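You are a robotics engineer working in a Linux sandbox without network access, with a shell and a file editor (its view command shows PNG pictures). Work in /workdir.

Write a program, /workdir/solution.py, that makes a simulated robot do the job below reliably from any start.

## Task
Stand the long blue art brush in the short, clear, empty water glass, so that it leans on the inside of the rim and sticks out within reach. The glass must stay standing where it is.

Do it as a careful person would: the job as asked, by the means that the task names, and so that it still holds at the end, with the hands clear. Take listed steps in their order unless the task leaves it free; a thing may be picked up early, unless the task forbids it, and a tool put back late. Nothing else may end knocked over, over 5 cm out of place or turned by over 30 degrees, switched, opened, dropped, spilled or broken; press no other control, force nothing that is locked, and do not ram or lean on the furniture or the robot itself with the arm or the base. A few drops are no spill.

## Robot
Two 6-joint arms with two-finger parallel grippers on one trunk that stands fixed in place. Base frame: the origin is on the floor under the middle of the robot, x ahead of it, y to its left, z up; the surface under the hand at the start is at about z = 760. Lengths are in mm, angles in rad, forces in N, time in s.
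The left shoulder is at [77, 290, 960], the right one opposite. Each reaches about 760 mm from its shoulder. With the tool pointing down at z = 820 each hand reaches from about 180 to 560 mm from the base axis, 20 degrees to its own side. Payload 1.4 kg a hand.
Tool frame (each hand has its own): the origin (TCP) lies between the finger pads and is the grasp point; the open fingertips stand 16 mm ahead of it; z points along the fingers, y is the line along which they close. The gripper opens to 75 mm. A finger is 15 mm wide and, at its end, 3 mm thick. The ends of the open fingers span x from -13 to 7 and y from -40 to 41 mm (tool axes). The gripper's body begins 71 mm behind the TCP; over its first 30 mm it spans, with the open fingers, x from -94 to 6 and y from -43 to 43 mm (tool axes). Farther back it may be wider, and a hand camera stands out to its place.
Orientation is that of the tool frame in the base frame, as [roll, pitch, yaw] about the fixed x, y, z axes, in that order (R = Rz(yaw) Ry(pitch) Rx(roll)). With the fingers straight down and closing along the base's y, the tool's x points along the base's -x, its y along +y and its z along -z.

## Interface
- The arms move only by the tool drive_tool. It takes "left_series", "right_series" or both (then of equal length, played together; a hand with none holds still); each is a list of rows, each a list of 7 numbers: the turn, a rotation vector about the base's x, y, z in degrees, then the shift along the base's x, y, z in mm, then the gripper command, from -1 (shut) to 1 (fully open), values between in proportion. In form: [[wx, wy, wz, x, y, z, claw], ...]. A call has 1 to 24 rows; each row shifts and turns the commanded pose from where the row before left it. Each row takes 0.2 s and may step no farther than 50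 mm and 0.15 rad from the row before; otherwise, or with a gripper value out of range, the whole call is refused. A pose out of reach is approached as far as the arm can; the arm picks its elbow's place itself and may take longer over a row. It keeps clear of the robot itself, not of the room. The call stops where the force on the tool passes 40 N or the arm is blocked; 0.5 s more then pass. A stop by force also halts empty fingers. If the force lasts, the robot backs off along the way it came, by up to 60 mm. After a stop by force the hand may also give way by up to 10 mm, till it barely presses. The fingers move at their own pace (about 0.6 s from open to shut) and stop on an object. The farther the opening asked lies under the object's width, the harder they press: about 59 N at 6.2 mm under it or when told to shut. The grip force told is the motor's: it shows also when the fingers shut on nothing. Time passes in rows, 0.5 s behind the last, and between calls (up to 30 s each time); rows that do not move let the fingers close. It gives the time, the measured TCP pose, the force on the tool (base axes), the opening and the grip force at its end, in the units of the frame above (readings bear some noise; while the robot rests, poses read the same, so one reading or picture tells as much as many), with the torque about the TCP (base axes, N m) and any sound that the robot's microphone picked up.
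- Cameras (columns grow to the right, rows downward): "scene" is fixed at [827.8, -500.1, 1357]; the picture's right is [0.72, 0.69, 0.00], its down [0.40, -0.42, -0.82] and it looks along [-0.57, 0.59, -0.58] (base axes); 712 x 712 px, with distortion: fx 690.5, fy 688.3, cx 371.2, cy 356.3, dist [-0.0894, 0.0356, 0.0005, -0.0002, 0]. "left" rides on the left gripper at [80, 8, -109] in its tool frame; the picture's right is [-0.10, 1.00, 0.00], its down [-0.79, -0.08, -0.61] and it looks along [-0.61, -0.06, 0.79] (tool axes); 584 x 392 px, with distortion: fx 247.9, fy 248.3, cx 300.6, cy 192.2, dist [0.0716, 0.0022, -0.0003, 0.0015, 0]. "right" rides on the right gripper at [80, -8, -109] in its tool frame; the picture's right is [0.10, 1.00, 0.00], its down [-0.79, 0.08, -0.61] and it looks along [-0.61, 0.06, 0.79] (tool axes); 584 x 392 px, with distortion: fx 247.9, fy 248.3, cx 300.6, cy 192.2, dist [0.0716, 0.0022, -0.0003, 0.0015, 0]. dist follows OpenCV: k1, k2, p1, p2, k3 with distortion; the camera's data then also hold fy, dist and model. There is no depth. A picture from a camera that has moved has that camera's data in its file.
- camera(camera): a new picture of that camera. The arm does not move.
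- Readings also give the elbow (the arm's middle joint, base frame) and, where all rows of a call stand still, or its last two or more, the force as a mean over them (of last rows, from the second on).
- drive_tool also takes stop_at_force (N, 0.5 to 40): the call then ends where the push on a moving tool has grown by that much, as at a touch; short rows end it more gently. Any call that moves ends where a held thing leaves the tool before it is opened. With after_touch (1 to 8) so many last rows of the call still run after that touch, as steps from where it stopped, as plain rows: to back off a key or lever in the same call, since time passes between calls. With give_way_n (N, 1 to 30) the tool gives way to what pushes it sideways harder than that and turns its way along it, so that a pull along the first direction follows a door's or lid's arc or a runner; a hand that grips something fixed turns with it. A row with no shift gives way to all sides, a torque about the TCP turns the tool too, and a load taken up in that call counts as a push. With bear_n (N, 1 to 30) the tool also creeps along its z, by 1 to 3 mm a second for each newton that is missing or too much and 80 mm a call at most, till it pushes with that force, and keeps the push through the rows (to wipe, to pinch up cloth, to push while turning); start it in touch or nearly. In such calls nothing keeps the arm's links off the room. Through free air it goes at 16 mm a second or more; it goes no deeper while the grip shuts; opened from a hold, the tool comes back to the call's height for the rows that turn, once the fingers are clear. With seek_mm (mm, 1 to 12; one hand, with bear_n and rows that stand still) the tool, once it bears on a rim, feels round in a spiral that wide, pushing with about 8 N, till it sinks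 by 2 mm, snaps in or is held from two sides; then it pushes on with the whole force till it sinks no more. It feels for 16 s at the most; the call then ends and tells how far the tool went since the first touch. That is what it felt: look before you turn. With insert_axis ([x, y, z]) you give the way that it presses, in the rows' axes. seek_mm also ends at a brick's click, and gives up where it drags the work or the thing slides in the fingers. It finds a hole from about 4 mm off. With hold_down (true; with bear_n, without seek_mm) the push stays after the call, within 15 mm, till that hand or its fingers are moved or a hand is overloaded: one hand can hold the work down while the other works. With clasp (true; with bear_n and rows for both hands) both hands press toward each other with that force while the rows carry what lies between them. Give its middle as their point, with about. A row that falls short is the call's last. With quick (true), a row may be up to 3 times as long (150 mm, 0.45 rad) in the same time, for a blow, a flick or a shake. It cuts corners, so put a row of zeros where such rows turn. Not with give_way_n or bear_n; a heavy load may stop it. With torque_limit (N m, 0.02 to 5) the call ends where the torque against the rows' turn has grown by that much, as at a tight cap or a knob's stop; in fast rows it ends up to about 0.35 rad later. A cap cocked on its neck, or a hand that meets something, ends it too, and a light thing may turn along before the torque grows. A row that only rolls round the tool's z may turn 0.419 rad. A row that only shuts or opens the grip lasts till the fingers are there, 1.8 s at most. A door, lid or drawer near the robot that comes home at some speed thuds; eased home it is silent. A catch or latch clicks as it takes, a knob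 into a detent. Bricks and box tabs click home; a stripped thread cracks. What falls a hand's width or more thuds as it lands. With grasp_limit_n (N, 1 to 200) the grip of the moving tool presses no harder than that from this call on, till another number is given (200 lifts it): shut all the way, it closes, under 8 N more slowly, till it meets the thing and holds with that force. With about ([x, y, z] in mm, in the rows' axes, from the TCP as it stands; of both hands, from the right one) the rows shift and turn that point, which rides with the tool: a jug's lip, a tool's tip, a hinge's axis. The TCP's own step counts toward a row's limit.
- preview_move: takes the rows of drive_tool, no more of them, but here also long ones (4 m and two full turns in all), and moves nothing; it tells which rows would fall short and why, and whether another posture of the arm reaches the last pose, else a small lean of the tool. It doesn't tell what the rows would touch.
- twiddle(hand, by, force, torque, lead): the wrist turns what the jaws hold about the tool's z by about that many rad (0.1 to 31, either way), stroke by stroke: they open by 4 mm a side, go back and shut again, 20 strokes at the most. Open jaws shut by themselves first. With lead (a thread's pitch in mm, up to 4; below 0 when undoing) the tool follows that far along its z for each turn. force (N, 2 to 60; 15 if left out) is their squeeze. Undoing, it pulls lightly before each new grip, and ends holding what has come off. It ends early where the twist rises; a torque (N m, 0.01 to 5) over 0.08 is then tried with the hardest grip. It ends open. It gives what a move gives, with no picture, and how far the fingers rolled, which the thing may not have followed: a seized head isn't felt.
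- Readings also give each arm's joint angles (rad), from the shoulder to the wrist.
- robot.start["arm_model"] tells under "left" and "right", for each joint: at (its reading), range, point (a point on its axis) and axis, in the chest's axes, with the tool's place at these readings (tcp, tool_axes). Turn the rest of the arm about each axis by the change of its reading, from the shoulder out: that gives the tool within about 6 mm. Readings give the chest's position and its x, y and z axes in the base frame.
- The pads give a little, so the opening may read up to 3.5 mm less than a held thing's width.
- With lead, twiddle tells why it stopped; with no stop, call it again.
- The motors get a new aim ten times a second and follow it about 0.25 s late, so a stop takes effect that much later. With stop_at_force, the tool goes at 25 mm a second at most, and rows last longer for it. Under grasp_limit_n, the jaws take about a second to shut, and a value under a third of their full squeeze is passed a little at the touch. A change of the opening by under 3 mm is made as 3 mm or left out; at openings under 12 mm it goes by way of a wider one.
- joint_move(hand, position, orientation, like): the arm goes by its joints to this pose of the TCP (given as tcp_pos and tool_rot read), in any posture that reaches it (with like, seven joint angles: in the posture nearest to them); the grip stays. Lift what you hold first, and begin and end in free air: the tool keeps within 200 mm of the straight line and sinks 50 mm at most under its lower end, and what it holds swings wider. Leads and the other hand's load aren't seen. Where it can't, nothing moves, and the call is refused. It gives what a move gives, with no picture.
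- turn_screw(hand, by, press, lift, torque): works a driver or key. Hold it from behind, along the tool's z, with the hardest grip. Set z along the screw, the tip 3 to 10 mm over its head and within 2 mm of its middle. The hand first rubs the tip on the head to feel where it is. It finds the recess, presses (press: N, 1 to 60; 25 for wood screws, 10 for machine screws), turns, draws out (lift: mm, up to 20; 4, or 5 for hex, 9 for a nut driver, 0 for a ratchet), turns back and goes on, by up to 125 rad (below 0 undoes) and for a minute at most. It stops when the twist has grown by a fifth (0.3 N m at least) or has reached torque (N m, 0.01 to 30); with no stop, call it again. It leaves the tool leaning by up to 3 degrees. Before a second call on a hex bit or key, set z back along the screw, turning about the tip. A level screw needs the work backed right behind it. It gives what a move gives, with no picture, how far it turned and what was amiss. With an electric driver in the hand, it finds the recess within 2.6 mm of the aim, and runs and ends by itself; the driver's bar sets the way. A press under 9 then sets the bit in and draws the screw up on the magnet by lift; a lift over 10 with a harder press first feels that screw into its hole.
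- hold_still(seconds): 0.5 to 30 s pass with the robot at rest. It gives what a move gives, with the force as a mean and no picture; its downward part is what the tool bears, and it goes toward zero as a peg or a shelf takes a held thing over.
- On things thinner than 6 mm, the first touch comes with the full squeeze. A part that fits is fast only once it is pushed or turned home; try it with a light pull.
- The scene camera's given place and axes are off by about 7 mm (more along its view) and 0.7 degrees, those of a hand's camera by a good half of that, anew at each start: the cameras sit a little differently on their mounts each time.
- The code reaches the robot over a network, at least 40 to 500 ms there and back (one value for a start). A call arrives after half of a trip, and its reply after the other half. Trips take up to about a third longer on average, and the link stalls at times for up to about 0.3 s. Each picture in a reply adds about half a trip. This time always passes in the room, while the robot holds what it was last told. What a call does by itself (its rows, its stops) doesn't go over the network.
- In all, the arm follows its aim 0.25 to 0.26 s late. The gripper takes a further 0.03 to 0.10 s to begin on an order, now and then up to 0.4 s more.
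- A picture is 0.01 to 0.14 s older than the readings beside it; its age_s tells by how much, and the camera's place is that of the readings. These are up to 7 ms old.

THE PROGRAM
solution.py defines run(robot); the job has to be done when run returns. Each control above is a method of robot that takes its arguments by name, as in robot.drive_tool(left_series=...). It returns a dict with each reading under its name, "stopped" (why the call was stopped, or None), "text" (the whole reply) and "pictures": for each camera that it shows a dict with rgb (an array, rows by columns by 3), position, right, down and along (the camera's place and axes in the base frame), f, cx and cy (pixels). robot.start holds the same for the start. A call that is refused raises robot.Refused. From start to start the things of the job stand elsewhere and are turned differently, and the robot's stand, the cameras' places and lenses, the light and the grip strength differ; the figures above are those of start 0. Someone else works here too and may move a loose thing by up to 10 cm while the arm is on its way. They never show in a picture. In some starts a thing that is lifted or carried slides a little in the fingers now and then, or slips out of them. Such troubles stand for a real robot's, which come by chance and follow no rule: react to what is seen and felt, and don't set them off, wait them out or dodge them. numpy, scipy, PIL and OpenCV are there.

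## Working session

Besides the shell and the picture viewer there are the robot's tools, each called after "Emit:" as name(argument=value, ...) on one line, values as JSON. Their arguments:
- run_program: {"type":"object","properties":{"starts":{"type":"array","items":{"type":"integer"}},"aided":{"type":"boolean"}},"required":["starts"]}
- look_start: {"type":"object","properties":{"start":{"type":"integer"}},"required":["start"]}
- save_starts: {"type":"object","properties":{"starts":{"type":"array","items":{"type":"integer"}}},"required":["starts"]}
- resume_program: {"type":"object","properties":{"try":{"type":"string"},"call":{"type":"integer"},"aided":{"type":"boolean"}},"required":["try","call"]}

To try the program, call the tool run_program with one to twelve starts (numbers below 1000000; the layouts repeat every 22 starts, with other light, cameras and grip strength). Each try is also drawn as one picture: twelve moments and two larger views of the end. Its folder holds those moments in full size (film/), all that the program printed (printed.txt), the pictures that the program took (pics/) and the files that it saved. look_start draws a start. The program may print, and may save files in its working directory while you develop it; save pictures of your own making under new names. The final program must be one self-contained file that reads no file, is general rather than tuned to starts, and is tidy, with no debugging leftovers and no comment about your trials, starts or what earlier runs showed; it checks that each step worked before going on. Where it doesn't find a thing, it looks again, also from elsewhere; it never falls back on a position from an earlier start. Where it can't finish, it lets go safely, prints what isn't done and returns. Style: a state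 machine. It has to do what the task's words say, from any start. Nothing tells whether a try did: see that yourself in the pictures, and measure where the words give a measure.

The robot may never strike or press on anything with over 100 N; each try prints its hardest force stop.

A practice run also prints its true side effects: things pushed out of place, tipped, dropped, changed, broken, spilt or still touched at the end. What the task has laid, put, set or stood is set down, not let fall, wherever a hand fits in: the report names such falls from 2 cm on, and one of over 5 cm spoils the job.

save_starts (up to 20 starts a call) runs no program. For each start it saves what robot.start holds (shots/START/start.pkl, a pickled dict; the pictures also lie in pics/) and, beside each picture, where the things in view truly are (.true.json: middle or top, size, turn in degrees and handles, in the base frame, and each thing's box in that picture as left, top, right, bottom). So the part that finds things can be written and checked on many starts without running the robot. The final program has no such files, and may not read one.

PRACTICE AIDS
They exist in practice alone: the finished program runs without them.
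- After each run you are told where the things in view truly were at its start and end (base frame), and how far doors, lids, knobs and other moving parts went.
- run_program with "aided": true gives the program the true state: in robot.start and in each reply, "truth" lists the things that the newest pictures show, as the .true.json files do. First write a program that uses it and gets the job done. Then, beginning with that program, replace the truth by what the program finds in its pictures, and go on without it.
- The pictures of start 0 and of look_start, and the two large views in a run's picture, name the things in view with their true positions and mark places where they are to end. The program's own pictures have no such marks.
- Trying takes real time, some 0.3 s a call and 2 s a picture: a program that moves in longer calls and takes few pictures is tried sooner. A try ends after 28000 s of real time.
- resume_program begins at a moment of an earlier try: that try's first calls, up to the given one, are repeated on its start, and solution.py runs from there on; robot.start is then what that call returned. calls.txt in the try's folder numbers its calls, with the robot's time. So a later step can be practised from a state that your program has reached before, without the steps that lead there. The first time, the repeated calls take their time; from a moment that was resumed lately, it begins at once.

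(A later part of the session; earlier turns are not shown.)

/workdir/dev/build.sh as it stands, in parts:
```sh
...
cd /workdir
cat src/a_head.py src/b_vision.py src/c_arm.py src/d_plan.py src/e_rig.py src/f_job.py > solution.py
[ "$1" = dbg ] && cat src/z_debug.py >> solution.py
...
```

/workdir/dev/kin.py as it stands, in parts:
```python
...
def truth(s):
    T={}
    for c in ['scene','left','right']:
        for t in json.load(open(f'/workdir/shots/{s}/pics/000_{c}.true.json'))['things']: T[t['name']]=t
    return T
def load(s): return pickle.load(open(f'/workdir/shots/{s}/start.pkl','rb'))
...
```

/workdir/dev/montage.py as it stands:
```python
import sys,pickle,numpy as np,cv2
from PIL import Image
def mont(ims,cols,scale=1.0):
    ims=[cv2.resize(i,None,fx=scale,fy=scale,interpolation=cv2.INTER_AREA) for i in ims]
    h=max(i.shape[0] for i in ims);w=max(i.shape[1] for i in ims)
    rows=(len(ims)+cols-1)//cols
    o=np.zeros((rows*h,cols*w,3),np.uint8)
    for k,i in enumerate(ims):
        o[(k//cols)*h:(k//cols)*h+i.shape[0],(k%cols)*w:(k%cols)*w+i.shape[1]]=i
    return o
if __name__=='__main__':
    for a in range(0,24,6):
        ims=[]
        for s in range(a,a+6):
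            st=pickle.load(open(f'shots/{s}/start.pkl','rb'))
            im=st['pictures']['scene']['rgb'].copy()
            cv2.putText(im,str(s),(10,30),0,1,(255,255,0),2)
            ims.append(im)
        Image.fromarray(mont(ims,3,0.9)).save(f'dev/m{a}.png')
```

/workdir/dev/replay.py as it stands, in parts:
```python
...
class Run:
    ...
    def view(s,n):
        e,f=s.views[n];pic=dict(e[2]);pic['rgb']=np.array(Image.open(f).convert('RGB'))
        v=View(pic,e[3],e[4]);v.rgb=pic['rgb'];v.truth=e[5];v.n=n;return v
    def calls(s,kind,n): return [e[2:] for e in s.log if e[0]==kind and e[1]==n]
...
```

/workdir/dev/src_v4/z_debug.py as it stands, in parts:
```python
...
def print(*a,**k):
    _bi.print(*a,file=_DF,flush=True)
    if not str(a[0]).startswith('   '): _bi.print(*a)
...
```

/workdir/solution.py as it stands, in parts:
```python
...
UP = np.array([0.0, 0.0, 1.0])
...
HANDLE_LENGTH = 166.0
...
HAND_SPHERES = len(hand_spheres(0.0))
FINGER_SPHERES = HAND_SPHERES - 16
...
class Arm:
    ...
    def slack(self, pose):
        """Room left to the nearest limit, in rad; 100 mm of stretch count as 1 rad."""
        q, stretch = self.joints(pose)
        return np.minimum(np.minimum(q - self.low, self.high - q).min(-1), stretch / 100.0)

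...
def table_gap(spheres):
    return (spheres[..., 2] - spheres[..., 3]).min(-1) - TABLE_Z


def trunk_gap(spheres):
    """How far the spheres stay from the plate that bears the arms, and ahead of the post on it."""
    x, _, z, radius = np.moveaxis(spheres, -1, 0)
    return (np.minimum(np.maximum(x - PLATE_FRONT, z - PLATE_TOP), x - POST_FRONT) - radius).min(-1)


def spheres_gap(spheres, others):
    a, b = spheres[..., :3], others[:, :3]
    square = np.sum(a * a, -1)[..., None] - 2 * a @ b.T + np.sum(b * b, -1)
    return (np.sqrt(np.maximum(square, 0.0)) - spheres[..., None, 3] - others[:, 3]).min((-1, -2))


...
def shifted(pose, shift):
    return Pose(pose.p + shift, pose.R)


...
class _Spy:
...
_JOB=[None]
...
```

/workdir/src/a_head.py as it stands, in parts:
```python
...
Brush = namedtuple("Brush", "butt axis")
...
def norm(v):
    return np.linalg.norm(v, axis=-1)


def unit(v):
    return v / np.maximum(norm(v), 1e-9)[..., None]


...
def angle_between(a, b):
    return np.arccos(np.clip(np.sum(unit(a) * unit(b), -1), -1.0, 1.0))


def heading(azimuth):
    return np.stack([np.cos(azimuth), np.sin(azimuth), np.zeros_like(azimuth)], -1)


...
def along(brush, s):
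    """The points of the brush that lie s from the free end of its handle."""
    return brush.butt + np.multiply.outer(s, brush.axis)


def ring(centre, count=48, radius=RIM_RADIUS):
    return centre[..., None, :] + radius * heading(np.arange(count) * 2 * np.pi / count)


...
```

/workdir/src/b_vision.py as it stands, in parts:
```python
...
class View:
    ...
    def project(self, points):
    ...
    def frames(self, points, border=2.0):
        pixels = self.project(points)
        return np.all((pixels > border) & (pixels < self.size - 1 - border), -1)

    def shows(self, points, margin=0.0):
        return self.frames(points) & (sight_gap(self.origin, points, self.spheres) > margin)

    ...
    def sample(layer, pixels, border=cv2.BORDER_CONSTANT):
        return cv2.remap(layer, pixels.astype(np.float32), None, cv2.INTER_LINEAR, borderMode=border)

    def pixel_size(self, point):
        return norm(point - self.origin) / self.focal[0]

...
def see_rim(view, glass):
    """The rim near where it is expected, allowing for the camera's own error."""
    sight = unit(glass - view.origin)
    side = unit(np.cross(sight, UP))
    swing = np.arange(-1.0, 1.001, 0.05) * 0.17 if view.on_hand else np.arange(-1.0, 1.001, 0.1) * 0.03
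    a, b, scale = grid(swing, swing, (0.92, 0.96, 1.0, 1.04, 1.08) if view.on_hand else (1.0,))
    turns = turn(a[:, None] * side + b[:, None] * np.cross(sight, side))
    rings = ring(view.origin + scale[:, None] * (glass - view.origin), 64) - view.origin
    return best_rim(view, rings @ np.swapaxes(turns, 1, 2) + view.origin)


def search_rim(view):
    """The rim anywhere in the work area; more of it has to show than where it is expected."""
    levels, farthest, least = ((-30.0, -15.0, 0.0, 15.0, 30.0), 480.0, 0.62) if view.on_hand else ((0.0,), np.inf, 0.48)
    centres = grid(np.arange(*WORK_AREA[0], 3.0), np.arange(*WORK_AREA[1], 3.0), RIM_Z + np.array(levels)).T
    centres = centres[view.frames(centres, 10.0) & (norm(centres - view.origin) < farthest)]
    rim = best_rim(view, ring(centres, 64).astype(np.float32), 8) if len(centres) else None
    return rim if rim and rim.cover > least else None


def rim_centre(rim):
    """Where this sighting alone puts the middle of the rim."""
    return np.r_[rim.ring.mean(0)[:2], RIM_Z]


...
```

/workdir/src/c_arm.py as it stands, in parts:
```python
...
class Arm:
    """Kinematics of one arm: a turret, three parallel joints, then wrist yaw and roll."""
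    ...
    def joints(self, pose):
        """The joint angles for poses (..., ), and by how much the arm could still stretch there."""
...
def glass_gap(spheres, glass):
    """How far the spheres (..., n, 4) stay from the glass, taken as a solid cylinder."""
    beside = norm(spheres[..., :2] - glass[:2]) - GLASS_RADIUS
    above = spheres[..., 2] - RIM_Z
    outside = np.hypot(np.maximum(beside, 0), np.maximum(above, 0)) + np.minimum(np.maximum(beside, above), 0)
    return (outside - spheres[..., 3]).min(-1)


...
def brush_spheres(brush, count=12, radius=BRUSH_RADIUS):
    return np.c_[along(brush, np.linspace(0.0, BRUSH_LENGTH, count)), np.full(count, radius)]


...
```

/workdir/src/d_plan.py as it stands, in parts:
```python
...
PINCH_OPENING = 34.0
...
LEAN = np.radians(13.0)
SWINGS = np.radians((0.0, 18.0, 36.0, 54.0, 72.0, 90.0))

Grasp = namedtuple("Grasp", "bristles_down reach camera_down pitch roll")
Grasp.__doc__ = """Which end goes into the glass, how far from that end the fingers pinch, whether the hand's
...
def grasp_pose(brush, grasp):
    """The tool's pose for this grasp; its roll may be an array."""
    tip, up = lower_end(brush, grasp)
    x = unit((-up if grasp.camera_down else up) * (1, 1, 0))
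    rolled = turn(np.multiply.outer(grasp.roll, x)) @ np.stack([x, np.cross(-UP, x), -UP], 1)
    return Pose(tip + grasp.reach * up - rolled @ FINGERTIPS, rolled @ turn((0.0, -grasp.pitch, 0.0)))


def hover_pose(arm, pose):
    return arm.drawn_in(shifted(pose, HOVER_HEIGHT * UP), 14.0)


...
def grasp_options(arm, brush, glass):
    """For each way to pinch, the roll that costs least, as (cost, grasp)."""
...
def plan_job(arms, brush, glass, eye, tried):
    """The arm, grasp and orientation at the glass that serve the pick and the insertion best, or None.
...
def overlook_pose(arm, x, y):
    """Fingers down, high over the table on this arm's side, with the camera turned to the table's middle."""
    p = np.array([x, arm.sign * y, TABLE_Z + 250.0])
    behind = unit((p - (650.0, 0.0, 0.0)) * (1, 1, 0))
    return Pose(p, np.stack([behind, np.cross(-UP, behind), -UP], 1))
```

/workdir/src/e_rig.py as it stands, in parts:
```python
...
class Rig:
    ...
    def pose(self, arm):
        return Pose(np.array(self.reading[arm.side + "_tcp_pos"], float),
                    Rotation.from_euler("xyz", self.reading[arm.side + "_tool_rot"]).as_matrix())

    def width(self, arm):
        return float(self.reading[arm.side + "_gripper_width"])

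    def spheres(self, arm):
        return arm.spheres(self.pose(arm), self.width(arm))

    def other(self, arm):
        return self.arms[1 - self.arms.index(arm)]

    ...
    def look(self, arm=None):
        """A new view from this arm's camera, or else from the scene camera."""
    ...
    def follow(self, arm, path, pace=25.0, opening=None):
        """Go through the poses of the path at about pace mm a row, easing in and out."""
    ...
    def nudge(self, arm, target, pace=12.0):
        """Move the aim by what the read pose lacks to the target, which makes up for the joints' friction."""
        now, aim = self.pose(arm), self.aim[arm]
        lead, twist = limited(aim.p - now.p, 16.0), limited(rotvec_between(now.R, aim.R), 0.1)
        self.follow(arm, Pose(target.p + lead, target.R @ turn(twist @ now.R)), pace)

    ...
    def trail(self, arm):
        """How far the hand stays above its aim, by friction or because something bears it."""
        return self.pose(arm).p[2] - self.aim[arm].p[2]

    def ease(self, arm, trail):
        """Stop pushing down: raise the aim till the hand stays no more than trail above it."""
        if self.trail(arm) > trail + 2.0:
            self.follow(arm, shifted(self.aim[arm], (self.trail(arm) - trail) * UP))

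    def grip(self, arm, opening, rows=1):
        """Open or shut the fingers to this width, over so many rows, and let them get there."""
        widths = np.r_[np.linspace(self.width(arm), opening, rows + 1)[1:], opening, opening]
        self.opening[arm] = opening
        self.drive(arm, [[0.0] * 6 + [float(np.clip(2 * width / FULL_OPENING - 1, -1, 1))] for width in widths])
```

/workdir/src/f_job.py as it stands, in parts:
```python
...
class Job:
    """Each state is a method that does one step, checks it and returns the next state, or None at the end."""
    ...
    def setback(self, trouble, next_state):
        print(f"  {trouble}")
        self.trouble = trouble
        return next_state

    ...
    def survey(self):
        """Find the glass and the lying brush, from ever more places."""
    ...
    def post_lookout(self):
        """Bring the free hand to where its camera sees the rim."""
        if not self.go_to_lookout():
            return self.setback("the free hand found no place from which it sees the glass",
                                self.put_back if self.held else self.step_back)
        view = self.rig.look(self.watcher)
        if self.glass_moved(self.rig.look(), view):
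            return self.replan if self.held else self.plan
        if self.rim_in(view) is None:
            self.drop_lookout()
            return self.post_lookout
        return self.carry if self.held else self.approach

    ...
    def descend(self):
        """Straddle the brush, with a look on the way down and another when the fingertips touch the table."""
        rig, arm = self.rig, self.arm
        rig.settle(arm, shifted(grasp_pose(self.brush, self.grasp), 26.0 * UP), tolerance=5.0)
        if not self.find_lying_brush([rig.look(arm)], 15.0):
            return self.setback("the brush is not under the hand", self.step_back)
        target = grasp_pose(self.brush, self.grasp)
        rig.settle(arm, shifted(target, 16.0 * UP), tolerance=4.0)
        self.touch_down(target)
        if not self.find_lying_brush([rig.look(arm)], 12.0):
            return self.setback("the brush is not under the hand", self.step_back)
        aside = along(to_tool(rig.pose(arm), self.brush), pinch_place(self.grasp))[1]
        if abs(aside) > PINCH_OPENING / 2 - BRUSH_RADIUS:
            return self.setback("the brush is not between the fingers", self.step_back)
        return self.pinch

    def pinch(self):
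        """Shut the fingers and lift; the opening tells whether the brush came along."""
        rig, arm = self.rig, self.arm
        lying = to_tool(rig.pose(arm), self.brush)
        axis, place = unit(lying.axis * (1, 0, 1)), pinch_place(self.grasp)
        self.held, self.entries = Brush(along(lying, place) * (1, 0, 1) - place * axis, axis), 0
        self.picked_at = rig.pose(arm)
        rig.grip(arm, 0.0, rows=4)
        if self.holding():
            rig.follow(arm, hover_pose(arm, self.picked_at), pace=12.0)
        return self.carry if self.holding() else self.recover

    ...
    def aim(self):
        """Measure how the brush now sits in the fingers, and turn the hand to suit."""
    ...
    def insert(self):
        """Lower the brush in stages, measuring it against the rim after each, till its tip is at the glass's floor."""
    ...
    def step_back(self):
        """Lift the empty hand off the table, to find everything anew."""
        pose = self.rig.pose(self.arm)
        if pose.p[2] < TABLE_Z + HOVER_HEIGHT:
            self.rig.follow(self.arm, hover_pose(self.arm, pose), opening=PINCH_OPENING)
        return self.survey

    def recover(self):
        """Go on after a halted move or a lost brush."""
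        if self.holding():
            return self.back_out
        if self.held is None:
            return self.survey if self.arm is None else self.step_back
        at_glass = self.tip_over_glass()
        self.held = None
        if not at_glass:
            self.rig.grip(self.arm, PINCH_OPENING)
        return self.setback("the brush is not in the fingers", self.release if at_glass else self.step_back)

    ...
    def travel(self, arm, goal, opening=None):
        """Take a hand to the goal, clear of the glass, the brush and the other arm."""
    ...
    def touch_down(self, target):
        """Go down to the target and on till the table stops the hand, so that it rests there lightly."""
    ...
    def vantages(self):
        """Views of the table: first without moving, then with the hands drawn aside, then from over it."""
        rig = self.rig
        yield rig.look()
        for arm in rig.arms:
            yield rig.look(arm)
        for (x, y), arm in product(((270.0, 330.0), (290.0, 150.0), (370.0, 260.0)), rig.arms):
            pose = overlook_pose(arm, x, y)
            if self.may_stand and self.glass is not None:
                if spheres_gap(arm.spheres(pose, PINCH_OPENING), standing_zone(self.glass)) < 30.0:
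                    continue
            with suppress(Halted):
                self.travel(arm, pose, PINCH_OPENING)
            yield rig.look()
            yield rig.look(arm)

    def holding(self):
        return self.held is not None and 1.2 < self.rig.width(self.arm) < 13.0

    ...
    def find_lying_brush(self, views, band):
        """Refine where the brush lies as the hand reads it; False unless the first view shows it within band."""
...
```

View /workdir/dev/m223b.png

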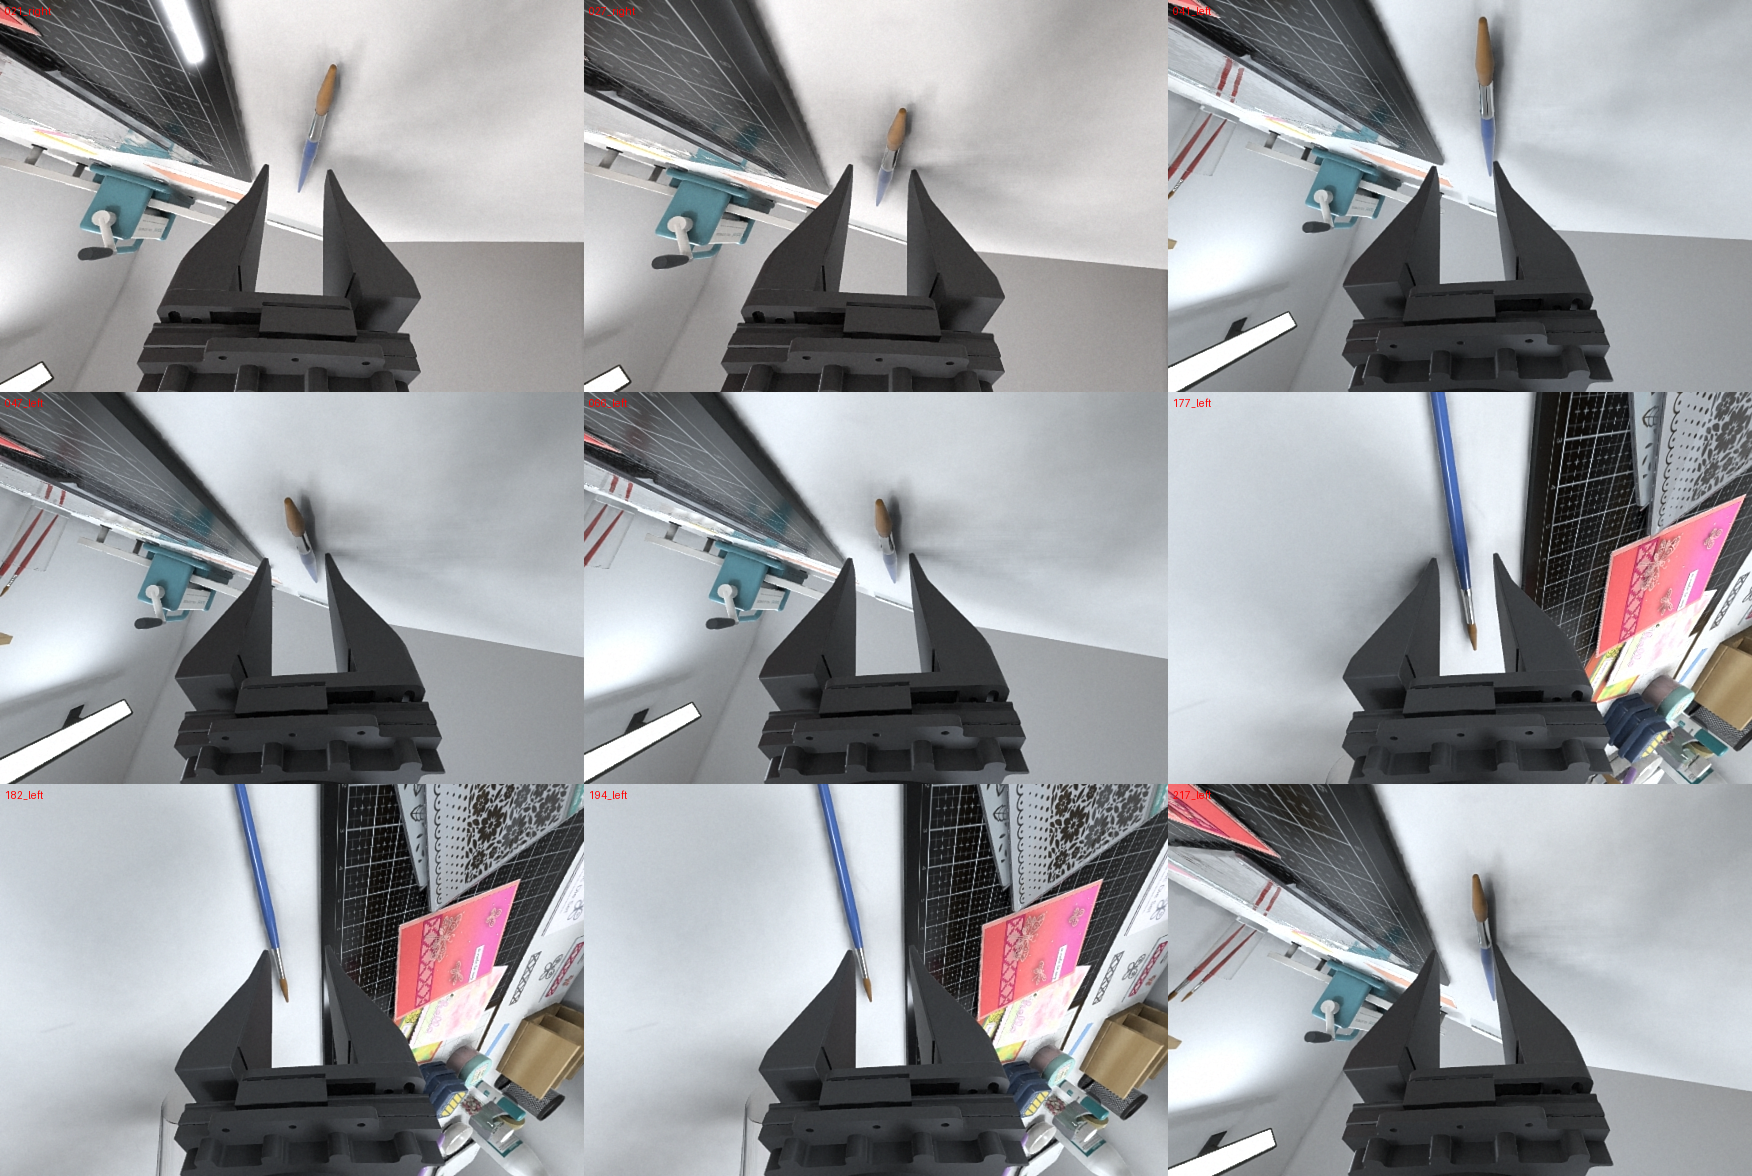

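View /workdir/runs/014_start221/film.png

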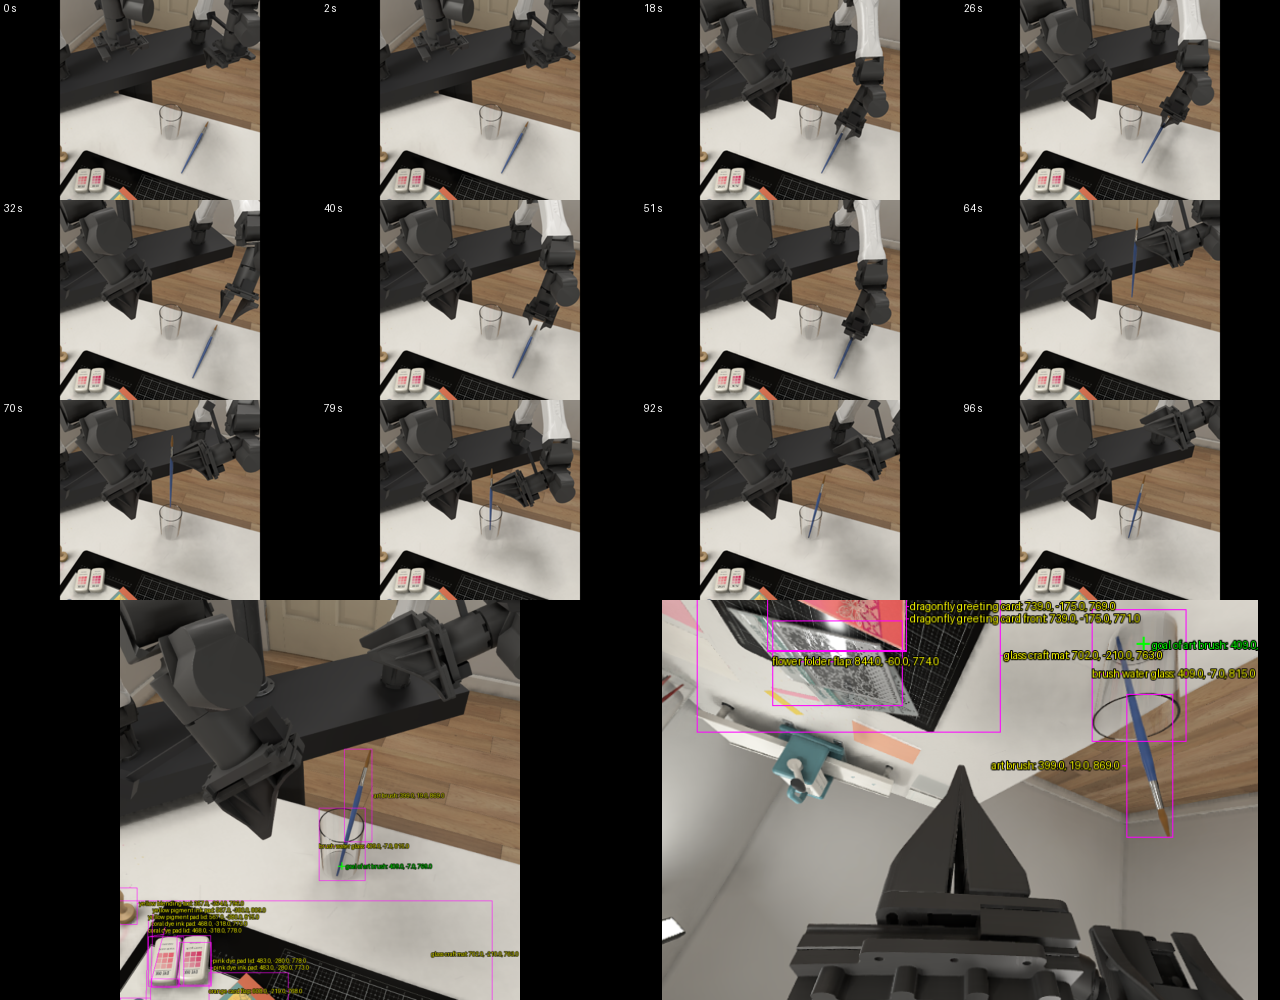

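```bash
cd /workdir && cat > dev/t10.py <<'E'
import sys;sys.path.insert(0,'/workdir/dev')
from replay import *
R=Run('15')
print(sorted(R.views))
for n in (23,39,55,71,88):
    if n not in R.views: continue
    v=R.view(n)
    for g,a,kw in R.calls('see_brush',n)[:1]:
        g=Brush(*g)
        s=np.arange(0,167,15.)
        side=unit(np.cross(g.axis, along(g, 83.) - v.origin))
        t=np.arange(-27,27.1,.5)
        strip=v.sample(v.blue,v.project(along(g,s)[:,None]+t[:,None]*side))
        th=cv2.morphologyEx(strip, cv2.MORPH_TOPHAT, np.ones((1, 41), np.uint8))
        print(n,a,'px',norm(np.diff(v.project(along(g,np.array([0,166.]))),axis=0)),'view angle',np.degrees(angle_between(g.axis,v.origin-along(g,83.))).round())
        print('  ',(100*th.max(1)).round(),t[th.argmax(1)])
for n in sorted(R.views):
    v=R.view(n)
    if n>158 and n<182:
        r=search_rim(v)
        print(n,'hand' if v.on_hand else 'scene',v.origin,r and (round(r.cover,2),rim_centre(r)), v.shows(ring(np.array([474,8,870.]),12)).mean())
E
python3 dev/t10.py
```

```text
[1, 2, 4, 5, 7, 8, 9, 10, 12, 13, 15, 16, 18, 23, 25, 26, 28, 29, 31, 32, 34, 39, 41, 42, 44, 45, 47, 48, 50, 55, 57, 58, 60, 61, 63, 64, 66, 71, 73, 74, 76, 77, 79, 80, 82, 88, 90, 91, 93, 94, 96, 97, 101, 107, 109, 110, 112, 113, 115, 116, 118, 123, 125, 126, 128, 129, 131, 132, 133, 135, 136, 138, 139, 140, 142, 143, 145, 146, 150, 157, 161, 162, 163, 164, 165, 166, 167, 168, 169, 170, 171, 172, 173, 174, 175, 176, 177, 178, 179, 180, 181, 182, 184, 185, 188, 189, 191, 197]
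23 (12.0, 50.0) px [40.5] view angle 12.0
   [ 8. 10. 11. 12. 12. 13. 12. 12. 15. 13. 10.  0.] [  0.    0.    0.    0.    0.5   0.    0.    0.5   0.    0.    2.  -27. ]
39 (12.0, 50.0) px [39.1] view angle 10.0
   [ 0.  2.  5.  8.  9. 10. 11.  8.  6.  8.  5.  0.] [-27.   -3.   -2.5  -2.   -2.   -1.5  -1.5  -1.   -1.   -1.    0.  -27. ]
55 (12.0, 50.0) px [43.8] view angle 12.0
   [ 0.  0.  0.  0.  0.  0.  3.  9. 11.  8. 10.  5.] [-27.  -27.  -27.  -27.  -27.  -27.   -1.5  -1.   -1.   -0.5   0.    0.5]
71 (12.0, 50.0) px [40.5] view angle 12.0
   [ 6.  9.  9. 10. 10. 10. 10. 11. 13. 12.  9.  0.] [ -0.5  -1.   -0.5  -0.5  -1.   -0.5  -1.   -0.5   0.    0.    1.  -27. ]
88 (12.0, 50.0) px [44.6] view angle 11.0
   [ 0.  1.  6.  9. 11. 11. 13. 12. 11. 15. 13.  0.] [-27.   -1.5  -1.   -1.   -0.5   0.   -0.5   0.   -0.5   0.    0.5 -27. ]
161 scene [1002.9  299.8 1410.4] None 0.0
162 hand [640.3 155.  931.3] (np.float64(0.73), array([ 539.1, -309.9,  870. ])) 0.0
163 scene [1002.9  299.8 1410.4] None 0.0
164 scene [1002.9  299.8 1410.4] None 0.0
165 hand [640.3 155.  931.5] (np.float64(0.83), array([ 542. , -309.9,  870. ])) 0.0
166 scene [1002.9  299.8 1410.4] None 0.0
167 scene [1002.9  299.8 1410.4] None 0.0
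168 hand [640.4 155.2 931.7] (np.float64(0.64), array([ 539. , -309.9,  870. ])) 0.0
169 scene [1002.9  299.8 1410.4] None 0.0
170 scene [1002.9  299.8 1410.4] None 0.0
171 hand [640.6 155.2 931.8] (np.float64(0.67), array([ 539.1, -310. ,  870. ])) 0.0
172 scene [1002.9  299.8 1410.4] None 0.0
173 scene [1002.9  299.8 1410.4] None 0.0
174 hand [640.6 155.2 932. ] (np.float64(0.78), array([ 542. , -309.9,  870. ])) 0.0
175 scene [1002.9  299.8 1410.4] None 0.0
176 scene [1002.9  299.8 1410.4] None 0.0
177 hand [640.5 155.2 932.2] (np.float64(0.62), array([ 539.1, -310. ,  870. ])) 0.0
178 scene [1002.9  299.8 1410.4] None 0.0
179 scene [1002.9  299.8 1410.4] None 0.0
180 hand [640.5 155.1 932.5] None 0.0
181 hand [ 303.2 -288.5 1054.6] (np.float64(0.78), array([451.7,  -6.9, 870. ])) 1.0
```

```bash
cd /workdir && python3 - <<'E'
import glob,re,numpy as np
for f in sorted(glob.glob('runs/*/debug.txt')):
    t=open(f).read().split('pinch\n')[0]
    m=re.findall(r'TRUE \[([-\d.]+), ([-\d.]+), ([-\d.]+)\] ([-\d.]+) ',t)
    if not m: continue
    a=np.array(m,float)
    d=a[-1]-a[0]
    if np.hypot(*d[:2])>12: print(f.split('/')[1],a[0,[0,1,3]],'->',a[-1,[0,1,3]],'d',d[:2],round(np.hypot(*d[:2])),'turn',(d[3]+180)%360-180)
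E
cat > dev/t_plan3.py <<'E'
import sys,time;sys.path.insert(0,'dev')
from kin import truth,load
exec(''.join(open(f'src/{n}.py').read() for n in('a_head','b_vision','c_arm','d_plan')))
np.set_printoptions(precision=0,suppress=True,linewidth=170)
rng=np.random.default_rng(int(sys.argv[1]))
for s in range(22):
    st=load(s);T=truth(s)
    arms=[Arm(h,st) for h in('left','right')]
    G=np.array(T['brush water glass']['centre']);G[2]=870
    b=T['art brush']
    while True:
        moved=int(sys.argv[1])>1
        u=heading(np.radians(b['yaw']+moved*rng.uniform(-20,20)));B=Brush(np.array(b['centre'])+moved*heading(rng.uniform(0,2*np.pi))*rng.uniform(30,100)-u*112.5,u)
        if glass_gap(brush_spheres(B),G)>15: break
    e=np.array([15.*(int(sys.argv[1])%2),0,0]);B=Brush(B.butt+e,u);G=G+e
    eye=st['pictures']['scene']['position']
    t=time.time();r=plan_job(arms,B,G,eye,Counter())
    head=f'{sys.argv[1]} {s} G {G[:2]} B {along(B,112.)[:2]} {np.degrees(np.arctan2(u[1],u[0])):.0f} t {time.time()-t:.1f}'
    if r is None: print('NONE',head,'options',[(a.side,len(list(grasp_options(a,B,G)))) for a in arms]);continue
    arm,g,R=r
    print('OK',abs(round(np.degrees(g.roll))),head,arm.side,g[:3],round(np.degrees(g.pitch)),[round(np.degrees(x)) for x in g[5:]],'st %.0f'%arm.joints(grasp_pose(B,g))[1])
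E
nproc; export OMP_NUM_THREADS=1 OPENBLAS_NUM_THREADS=1; time (seq 0 17 | xargs -P $(nproc) -I{} python3 dev/t_plan3.py {} > dev/plan3_a.txt); grep -c . dev/plan3_a.txt; awk '{print $1,($1=="OK"?$2:"")}' dev/plan3_a.txt | sort -k2n | uniq -c | tr '\n' ';'; echo; grep NONE dev/plan3_a.txt; awk '$1=="OK" && $2>=22' dev/plan3_a.txt
```

```text
008_start12 [609. 163.  75.] -> [594. 165.  89.] d [-15.   2.] 15 turn 14.0
008_start16 [588. 154.  99.] -> [675. 188.  80.] d [87. 34.] 93 turn -19.0
008_start24 [ 540.   71. -131.] -> [ 608.   27. -114.] d [ 68. -44.] 81 turn 17.0
009_start0 [565. 149. -13.] -> [526.  99. -22.] d [-39. -50.] 63 turn -9.0
009_start4 [623.  62. 161.] -> [559.  93. 160.] d [-64.  31.] 71 turn -1.0
009_start7 [421. 107.  51.] -> [481. 103.  46.] d [60. -4.] 60 turn -5.0
010_start53 [622. 113.  86.] -> [564. 146.  95.] d [-58.  33.] 67 turn 9.0
011_start111 [493.  49. 127.] -> [562. 103. 104.] d [69. 54.] 88 turn -23.0
011_start112 [ 540.   71. -132.] -> [ 511.  140. -142.] d [-29.  69.] 75 turn -10.0
011_start114 [623.  62. 161.] -> [675. 135. 142.] d [52. 73.] 90 turn -19.0
011_start116 [482.   1.  -4.] -> [443. -72. -17.] d [-39. -73.] 83 turn -13.0
013_start15 [532. 144. -13.] -> [594. 137. -12.] d [62. -7.] 62 turn 1.0
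013_start6 [482.   1.  -4.] -> [444. -86. -23.] d [-38. -87.] 95 turn -19.0
015_start223 [ 627.  128. -142.] -> [ 656.   79. -133.] d [ 29. -49.] 57 turn 9.0
2
396
      2 NONE ;    149 OK 0;     50 OK 2;     40 OK 4;     28 OK 6;     26 OK 8;     17 OK 10;     18 OK 12;     22 OK 14;     10 OK 16;     10 OK 18;      6 OK 20;      4 OK 22;      7 OK 24;      3 OK 26;      4 OK 28;
NONE 7 12 G [ 426. -111.] B [712. 165.] 70 t 0.1 options [('left', 0), ('right', 0)]
NONE 9 3 G [470.   6.] B [690.  42.] -162 t 0.1 options [('left', 0), ('right', 0)]
OK 22 0 3 G [455.   6.] B [627. 128.] -142 t 0.5 left (False, 146.0, False) 10 [] st 38
OK 24 1 3 G [470.   6.] B [642. 128.] -142 t 0.5 left (False, 146.0, False) 10 [] st 30
OK 24 2 3 G [455.   6.] B [704. 113.] -137 t 0.4 left (False, 166.0, True) -15 [] st 20
OK 22 3 8 G [434. -47.] B [500.  18.] -6 t 0.4 left (False, 146.0, True) 10 [] st 14
OK 28 3 9 G [444. -40.] B [715. 128.] 97 t 0.3 left (False, 166.0, False) 30 [] st 11
OK 24 3 12 G [ 426. -111.] B [620.  82.] 67 t 0.9 left (False, 156.0, False) 20 [] st 29
OK 24 5 3 G [470.   6.] B [616.  90.] -122 t 0.6 left (True, 166.0, False) 10 [] st 29
OK 22 10 18 G [375.  -1.] B [576.  68.] 15 t 0.4 left (True, 166.0, False) 10 [] st 67
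OK 24 11 12 G [ 426. -111.] B [651. 251.] 82 t 0.6 left (False, 166.0, False) 20 [] st 31
OK 26 11 16 G [382. -29.] B [665. 152.] 85 t 0.5 left (False, 166.0, False) 20 [] st 33
OK 28 12 3 G [455.   6.] B [695. 130.] -128 t 0.5 left (False, 156.0, False) 30 [] st 29
OK 24 13 2 G [ 455. -148.] B [649.  73.] -127 t 0.6 left (False, 166.0, True) 0 [] st 25
OK 26 13 9 G [444. -40.] B [674. 105.] 90 t 0.4 left (False, 166.0, False) 30 [] st 28
OK 24 13 16 G [382. -29.] B [690. 112.] 101 t 0.4 left (False, 166.0, True) -15 [] st 27
OK 22 14 9 G [429. -40.] B [667. 188.] 96 t 0.5 left (False, 166.0, False) 20 [] st 32
OK 26 15 16 G [382. -29.] B [686. 141.] 96 t 0.5 left (False, 166.0, False) 30 [] st 31
OK 28 16 12 G [ 411. -111.] B [689. 107.] 90 t 0.4 left (False, 156.0, False) 30 [] st 20
OK 28 16 16 G [367. -29.] B [669. 148.] 82 t 0.5 left (False, 166.0, False) 20 [] st 31
real	3m53.462s
user	3m44.200s
sys	0m7.483s
```

```bash
cd /workdir && python3 - <<'E'
def sub(p,a,b):
    s=open(p).read(); assert s.count(a)==1,(p,a,s.count(a)); open(p,'w').write(s.replace(a,b))
V,R,J='src/b_vision.py','src/e_rig.py','src/f_job.py'
sub(V,'''    def pixel_size(self, point):
''','''    def looks_down_on(self, points):
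        """Whether a level ring at these points would show as an open ellipse, and not edge-on."""
        return unit(self.origin - points)[..., 2] > 0.3

    def pixel_size(self, point):
''')
sub(V,'''    """The rim near where it is expected, allowing for the camera's own error."""
''','''    """The rim near where it is expected, allowing for the camera's own error."""
    if not view.looks_down_on(glass):
        return None
''')
sub(V,"centres = centres[view.frames(centres, 10.0) & (norm(centres - view.origin) < farthest)]",
      "centres = centres[view.frames(centres, 10.0) & view.looks_down_on(centres)]\n    centres = centres[norm(centres - view.origin) < farthest]")
sub(R,'''    def grip(self, arm, opening, rows=1):
        """Open or shut the fingers to this width, over so many rows, and let them get there."""
        widths = np.r_[np.linspace(self.width(arm), opening, rows + 1)[1:], opening, opening]
        self.opening[arm] = opening
''','''    def grip(self, arm, opening, rows=1):
        """Open or shut the fingers to this width, over so many rows, and let them get there."""
        widths = np.r_[np.linspace(self.width(arm), opening, rows + 1)[1:], opening, opening]
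        self.opening[arm] = opening
''')
sub(J,'''        if not self.find_lying_brush([rig.look(arm)], 12.0):
            return self.setback("the brush is not under the hand", self.step_back)
''','''        view = rig.look(arm)
        end_on = abs(unit(along(self.brush, HANDLE_LENGTH / 2) - view.origin) @ self.brush.axis) > np.cos(0.35)
        if not (end_on or self.find_lying_brush([view], 12.0)):
            return self.setback("the brush is not under the hand", self.step_back)
''')
sub(J,'''        rig.grip(arm, 0.0, rows=4)
''','''        if abs(self.grasp.roll) > np.radians(9.0):
            self.narrow_down()
        rig.grip(arm, 0.0, rows=4)
''')
sub(J,'''        rig, arm = self.rig, self.arm
        rig.nudge(arm, shifted(target, -3.0 * UP), pace=5.0)
        for _ in range(8):
            height = rig.pose(arm).p[2]
            rig.follow(arm, shifted(rig.aim[arm], -5.0 * UP), pace=5.0)
            if height - rig.pose(arm).p[2] < 1.5 or height < target.p[2] - 10.0:
                break
        rig.ease(arm, 9.0)
''','''        self.rig.nudge(self.arm, shifted(target, -3.0 * UP), pace=5.0)
        self.feel_for_table(target.p[2] - 10.0)
        self.rig.ease(self.arm, 9.0)

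    def feel_for_table(self, lowest):
        """Lower the aim in small steps till the hand no longer follows it, or has passed that height."""
        rig, arm = self.rig, self.arm
        for _ in range(8):
            height = rig.pose(arm).p[2]
            rig.follow(arm, shifted(rig.aim[arm], -5.0 * UP), pace=5.0)
            if (height - rig.pose(arm).p[2] < 1.5 and rig.trail(arm) > 13.0) or height < lowest:
                break

    def narrow_down(self):
        """A hand that is rolled rests on one fingertip, which rises as it closes: narrow the fingers and sink after it."""
        for opening in (20.0, 13.0):
            self.rig.grip(self.arm, opening, rows=2)
            self.feel_for_table(self.picked_at.p[2] - 10.0)
''')
sub(J,"self.put_back if self.held else self.step_back)","self.put_back if self.held else self.make_room)")
sub(J,'''    def recover(self):
''','''    def make_room(self):
        """Draw both empty hands back to the sides, to plan anew from there."""
        for arm in (self.arm, self.watcher):
            with suppress(Halted):
                self.travel(arm, overlook_pose(arm, *OVERLOOKS[0]), PINCH_OPENING)
        return self.survey

    def recover(self):
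''')
sub(J,"product(((270.0, 330.0), (290.0, 150.0), (370.0, 260.0)), rig.arms)","product(OVERLOOKS, rig.arms)")
sub('src/d_plan.py','''SWINGS = np.radians((0.0, 18.0, 36.0, 54.0, 72.0, 90.0))
''','''SWINGS = np.radians((0.0, 18.0, 36.0, 54.0, 72.0, 90.0))
OVERLOOKS = ((270.0, 330.0), (290.0, 150.0), (370.0, 260.0))
''')
E
cat > src/z_pinch.py <<'E'


# ---- dev hook: repeated rolled pinches
def run(robot):
    J=Job(_Spy(robot));_JOB[0]=J;rig=J.rig
    try:
        J.survey()
        for roll,pitch,reach in ((16,10,156),(24,10,156),(-24,10,156),(28,30,166),(34,10,156),(-34,20,146),(34,30,166),(28,20,184),(-28,20,184),(40,10,156)):
            if J.survey()!=J.plan: _bi.print('no survey');break
            best=None
            for arm in rig.arms:
                for cd in (False,True):
                    g=Grasp(False,float(reach),cd,np.radians(pitch),np.radians(roll));P=grasp_pose(J.brush,g)
                    sp=arm.spheres(P,34.);sl=min(arm.slack(P),arm.slack(hover_pose(arm,P)))
                    if sl>.08 and glass_gap(sp,J.glass)>25 and table_gap(sp[FINGER_SPHERES:])>15 and trunk_gap(sp[:HAND_SPHERES])>15 and spheres_gap(sp,rig.spheres(rig.other(arm)))>40 and (best is None or sl>best[0]): best=(sl,arm,g)
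            if best is None: _bi.print(roll,pitch,reach,'skip');continue
            _,J.arm,J.grasp=best
            try:
                s=J.approach
                while s in (J.approach,J.descend,J.pinch): last=s.__name__;s=s()
                _bi.print(roll,pitch,reach,J.arm.side,J.grasp.camera_down,last,'->',s.__name__,'w',rig.width(J.arm),'N',_N[0])
                print('   RESULT',roll,pitch,reach,s.__name__)
                if J.holding():
                    rig.look(J.arm);J.touch_down(J.picked_at)
                J.held=None;rig.grip(J.arm,34.,rows=3);J.step_back()
            except Halted as h: _bi.print('halt',h);J.held=None;rig.grip(J.arm,34.);J.step_back()
    finally: _pk.dump(_LOG,open('log.pkl','wb'))
E
dev/build.sh dbg; cat src/z_pinch.py >> solution.py
```

```text
1587 solution.py
```

Emit:
run_program(starts=[0,10], aided=true)

```text
start 0: the program ran to its end; ended at 18 s after 19 calls; force stops 0; side effects: none; picture: runs/016_start0/film.png
truly, at the start (base frame, mm): art brush middle [565.0, 149.0, 765.0], turned -13.0 degrees; water jar top [344.0, -184.0, 769.0], turned 98.0 degrees; brush water glass middle [344.0, -184.0, 815.0], turned 98.0 degrees; pink dye pad lid middle [447.0, -315.0, 778.0], turned -111.0 degrees; pink dye ink pad middle [447.0, -315.0, 773.0], turned -111.0 degrees; coral dye pad lid middle [433.0, -353.0, 778.0], turned -111.0 degrees; yellow blending tool middle [322.0, -399.0, 796.0], turned -135.0 degrees; coral dye ink pad middle [433.0, -353.0, 773.0], turned -111.0 degrees; orange card flap middle [573.0, -255.0, 768.0], turned to -0.0 degrees (shut 0.0, open 178.0); pink blending tool middle [371.0, -449.0, 796.0], turned -135.0 degrees; wooden stamp middle [233.0, -453.0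, 772.0], turned -127.0 degrees; orange greeting card middle [593.0, -293.0, 767.0], turned -156.0 degrees; yellow pigment pad lid middle [531.0, -415.0, 815.0], turned -164.0 degrees; yellow pigment ink pad middle [531.0, -415.0, 809.0], turned -164.0 degrees; red pigment pad lid middle [533.0, -414.0, 797.0], turned -159.0 degrees; wooden stamp middle [290.0, -488.0, 772.0], turned -141.0 degrees
truly, at the end (base frame, mm): art brush middle [565.0, 149.0, 765.0], turned -13.0 degrees; water jar top [344.0, -184.0, 769.0], turned 98.0 degrees; brush water glass middle [344.0, -184.0, 815.0], turned 98.0 degrees; leaf folder flap middle [810.0, -48.0, 769.0], turned to -0.0 degrees (shut 0.0, open 178.0); leaf embossing folder middle [810.0, -48.0, 767.0], turned -104.0 degrees; pink dye pad lid middle [447.0, -315.0, 778.0], turned -111.0 degrees; pink dye ink pad middle [447.0, -315.0, 773.0], turned -111.0 degrees; coral dye pad lid middle [433.0, -353.0, 778.0], turned -111.0 degrees; yellow blending tool middle [322.0, -399.0, 796.0], turned -135.0 degrees; coral dye ink pad middle [433.0, -353.0, 773.0], turned -111.0 degrees; flower folder flap middle [809.0, -95.0, 774.0], turned to -0.0 degrees (shut 0.0, open 178.0); flower embossing folder middle [809.0, -95.0, 772.0], turned -113.0 degrees; leaf folder sleeve middle [841.0, -55.0, 768.0], turned -104.0 degrees; peach card blank front middle [937.0, 145.0, 764.0], turned to 2.4 degrees (shut 0.0, open 178.0); peach card blank middle [937.0, 145.0, 760.0], turned -137.0 degrees; orange card flap middle [573.0, -255.0, 768.0], turned to -0.0 degrees (shut 0.0, open 178.0)
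truly, parts that move: orange card flap turns from 0 (shut) to 178 (open) degrees: -0 at the start, -0 to -0 on the way, -0 at the end; leaf folder flap turns from 0 (shut) to 178 (open) degrees: -0 at the start, -0 to -0 on the way, -0 at the end; flower folder flap turns from 0 (shut) to 178 (open) degrees: -0 at the start, -0 to -0 on the way, -0 at the end; peach card blank front turns from 0 (shut) to 178 (open) degrees: 2.4 at the start, 2.4 to 2.4 on the way, 2.4 at the end
16 10 156 skip
24 10 156 skip
-24 10 156 skip
  the brush is not where it was
28 30 166 left True approach -> survey w 33.8 N 8
34 10 156 skip
-34 20 146 skip
  the brush is not where it was
34 30 166 left True approach -> survey w 33.8 N 15
28 20 184 skip
-28 20 184 skip
40 10 156 skip

start 10: the program crashed; ended at 284 s after 160 calls; force stops 0; side effects: none; picture: runs/016_start10/film.png
truly, at the start (base frame, mm): art brush middle [506.0, 103.0, 765.0], turned -79.0 degrees; water jar top [386.0, -115.0, 769.0], turned -49.0 degrees; brush water glass middle [386.0, -115.0, 815.0], turned -49.0 degrees; yellow blending tool middle [357.0, -364.0, 796.0], turned -135.0 degrees; pink dye pad lid middle [483.0, -280.0, 778.0], turned -111.0 degrees; pink dye ink pad middle [483.0, -280.0, 773.0], turned -111.0 degrees; coral dye pad lid middle [468.0, -318.0, 778.0], turned -111.0 degrees; coral dye ink pad middle [468.0, -318.0, 773.0], turned -111.0 degrees; pink blending tool middle [407.0, -414.0, 796.0], turned -135.0 degrees; wooden stamp middle [269.0, -417.0, 772.0], turned -127.0 degrees; orange card flap middle [608.0, -219.0, 768.0], turned to -0.0 degrees (shut 0.0, open 178.0); wooden stamp middle [325.0, -453.0, 772.0], turned -141.0 degrees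; yellow pigment pad lid middle [567.0, -380.0, 815.0], turned -164.0 degrees; yellow pigment ink pad middle [567.0, -380.0, 809.0], turned -164.0 degrees; red pigment pad lid middle [569.0, -379.0, 797.0], turned -159.0 degrees; red pigment ink pad middle [569.0, -379.0, 791.0], turned -159.0 degrees
truly, at the end (base frame, mm): art brush middle [583.0, 137.0, 764.0], turned -67.0 degrees; brush water glass middle [386.0, -115.0, 815.0], turned -49.0 degrees; leaf folder flap middle [846.0, -12.0, 769.0], turned to -0.0 degrees (shut 0.0, open 178.0); orange card flap middle [608.0, -219.0, 768.0], turned to -0.0 degrees (shut 0.0, open 178.0); dragonfly greeting card front middle [739.0, -175.0, 771.0], turned to -0.0 degrees (shut 0.0, open 178.0); dragonfly greeting card middle [739.0, -175.0, 769.0], turned -130.0 degrees; glass craft mat middle [702.0, -210.0, 763.0], turned -135.0 degrees; leaf folder sleeve middle [876.0, -20.0, 768.0], turned -104.0 degrees; orange greeting card middle [629.0, -258.0, 767.0], turned -156.0 degrees; pink dye pad lid middle [483.0, -280.0, 778.0], turned -111.0 degrees; pink dye ink pad middle [483.0, -280.0, 773.0], turned -111.0 degrees; pale pink greeting card front middle [700.0, -284.0, 771.0], turned to -0.0 degrees (shut 0.0, open 178.0); peach card blank front middle [972.0, 180.0, 764.0], turned to 2.4 degrees (shut 0.0, open 178.0); peach card blank middle [972.0, 180.0, 760.0], turned -137.0 degrees; coral dye pad lid middle [468.0, -318.0, 778.0], turned -111.0 degrees
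truly, parts that move: orange card flap turns from 0 (shut) to 178 (open) degrees: -0 at the start, -0 to -0 on the way, -0 at the end; dragonfly greeting card front turns from 0 (shut) to 178 (open) degrees: -0 at the start, -0 to -0 on the way, -0 at the end; leaf folder flap turns from 0 (shut) to 178 (open) degrees: -0 at the start, -0 to -0 on the way, -0 at the end; flower folder flap turns from 0 (shut) to 178 (open) degrees: -0 at the start, -0 to -0 on the way, -0 at the end; pale pink greeting card front turns from 0 (shut) to 178 (open) degrees: -0 at the start, -0 to -0 on the way, -0 at the end; punch lever turns from 0 (shut) to 15 (open) degrees: -0 at the start, -0 to -0 on the way, -0 at the end; peach card blank front turns from 0 (shut) to 178 (open) degrees: 2.4 at the start, 2.4 to 2.4 on the way, 2.4 at the end
16 10 156 right False approach -> plan w 34.4 N 5
24 10 156 right False pinch -> carry w 7.8 N 34
-24 10 156 skip
28 30 166 right False pinch -> carry w 7.8 N 66
34 10 156 right False pinch -> carry w 8.2 N 97
-34 20 146 skip
34 30 166 right False pinch -> carry w 7.8 N 129
28 20 184 right False approach -> plan w 33.8 N 144
-28 20 184 skip
halt the hand fell short of its aim
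Traceback (most recent call last):
  File "solution.py", line 1607, in run
    while s in (J.approach,J.descend,J.pinch): last=s.__name__;s=s()
                                                                 ~^^
  File "solution.py", line 1102, in descend
    self.touch_down(target)
    ~~~~~~~~~~~~~~~^^^^^^^^
  File "solution.py", line 1289, in touch_down
    self.feel_for_table(target.p[2] - 10.0)
    ~~~~~~~~~~~~~~~~~~~^^^^^^^^^^^^^^^^^^^^
  File "solution.py", line 1297, in feel_for_table
    rig.follow(arm, shifted(rig.aim[arm], -5.0 * UP), pace=5.0)
    ~~~~~~~~~~^^^^^^^^^^^^^^^^^^^^^^^^^^^^^^^^^^^^^^^^^^^^^^^^^
  File "solution.py", line 942, in follow
    self.halt(arm, "the hand fell short of its aim")
    ~~~~~~~~~^^^^^^^^^^^^^^^^^^^^^^^^^^^^^^^^^^^^^^^
  File "solution.py", line 910, in halt
    raise Halted(reason)
<run_path>.Halted: the hand fell short of its aim

During handling of the above exception, another exception occurred:

Traceback (most recent call last):
  File "solution.py", line 1613, in run
    except Halted as h: _bi.print('halt',h);J.held=None;rig.grip(J.arm,34.);J.step_back()
                                                                            ~~~~~~~~~~~^^
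  File "solution.py", line 1236, in step_back
    self.rig.follow(self.arm, hover_pose(self.arm, pose), opening=PINCH_OPENING)
    ~~~~~~~~~~~~~~~^^^^^^^^^^^^^^^^^^^^^^^^^^^^^^^^^^^^^^^^^^^^^^^^^^^^^^^^^^^^^
  File "solution.py", line 942, in follow
    self.halt(arm, "the hand fell short of its aim")
    ~~~~~~~~~^^^^^^^^^^^^^^^^^^^^^^^^^^^^^^^^^^^^^^^
  File "solution.py", line 910, in halt
    raise Halted(reason)
<run_path>.Halted: the hand fell short of its aim
```

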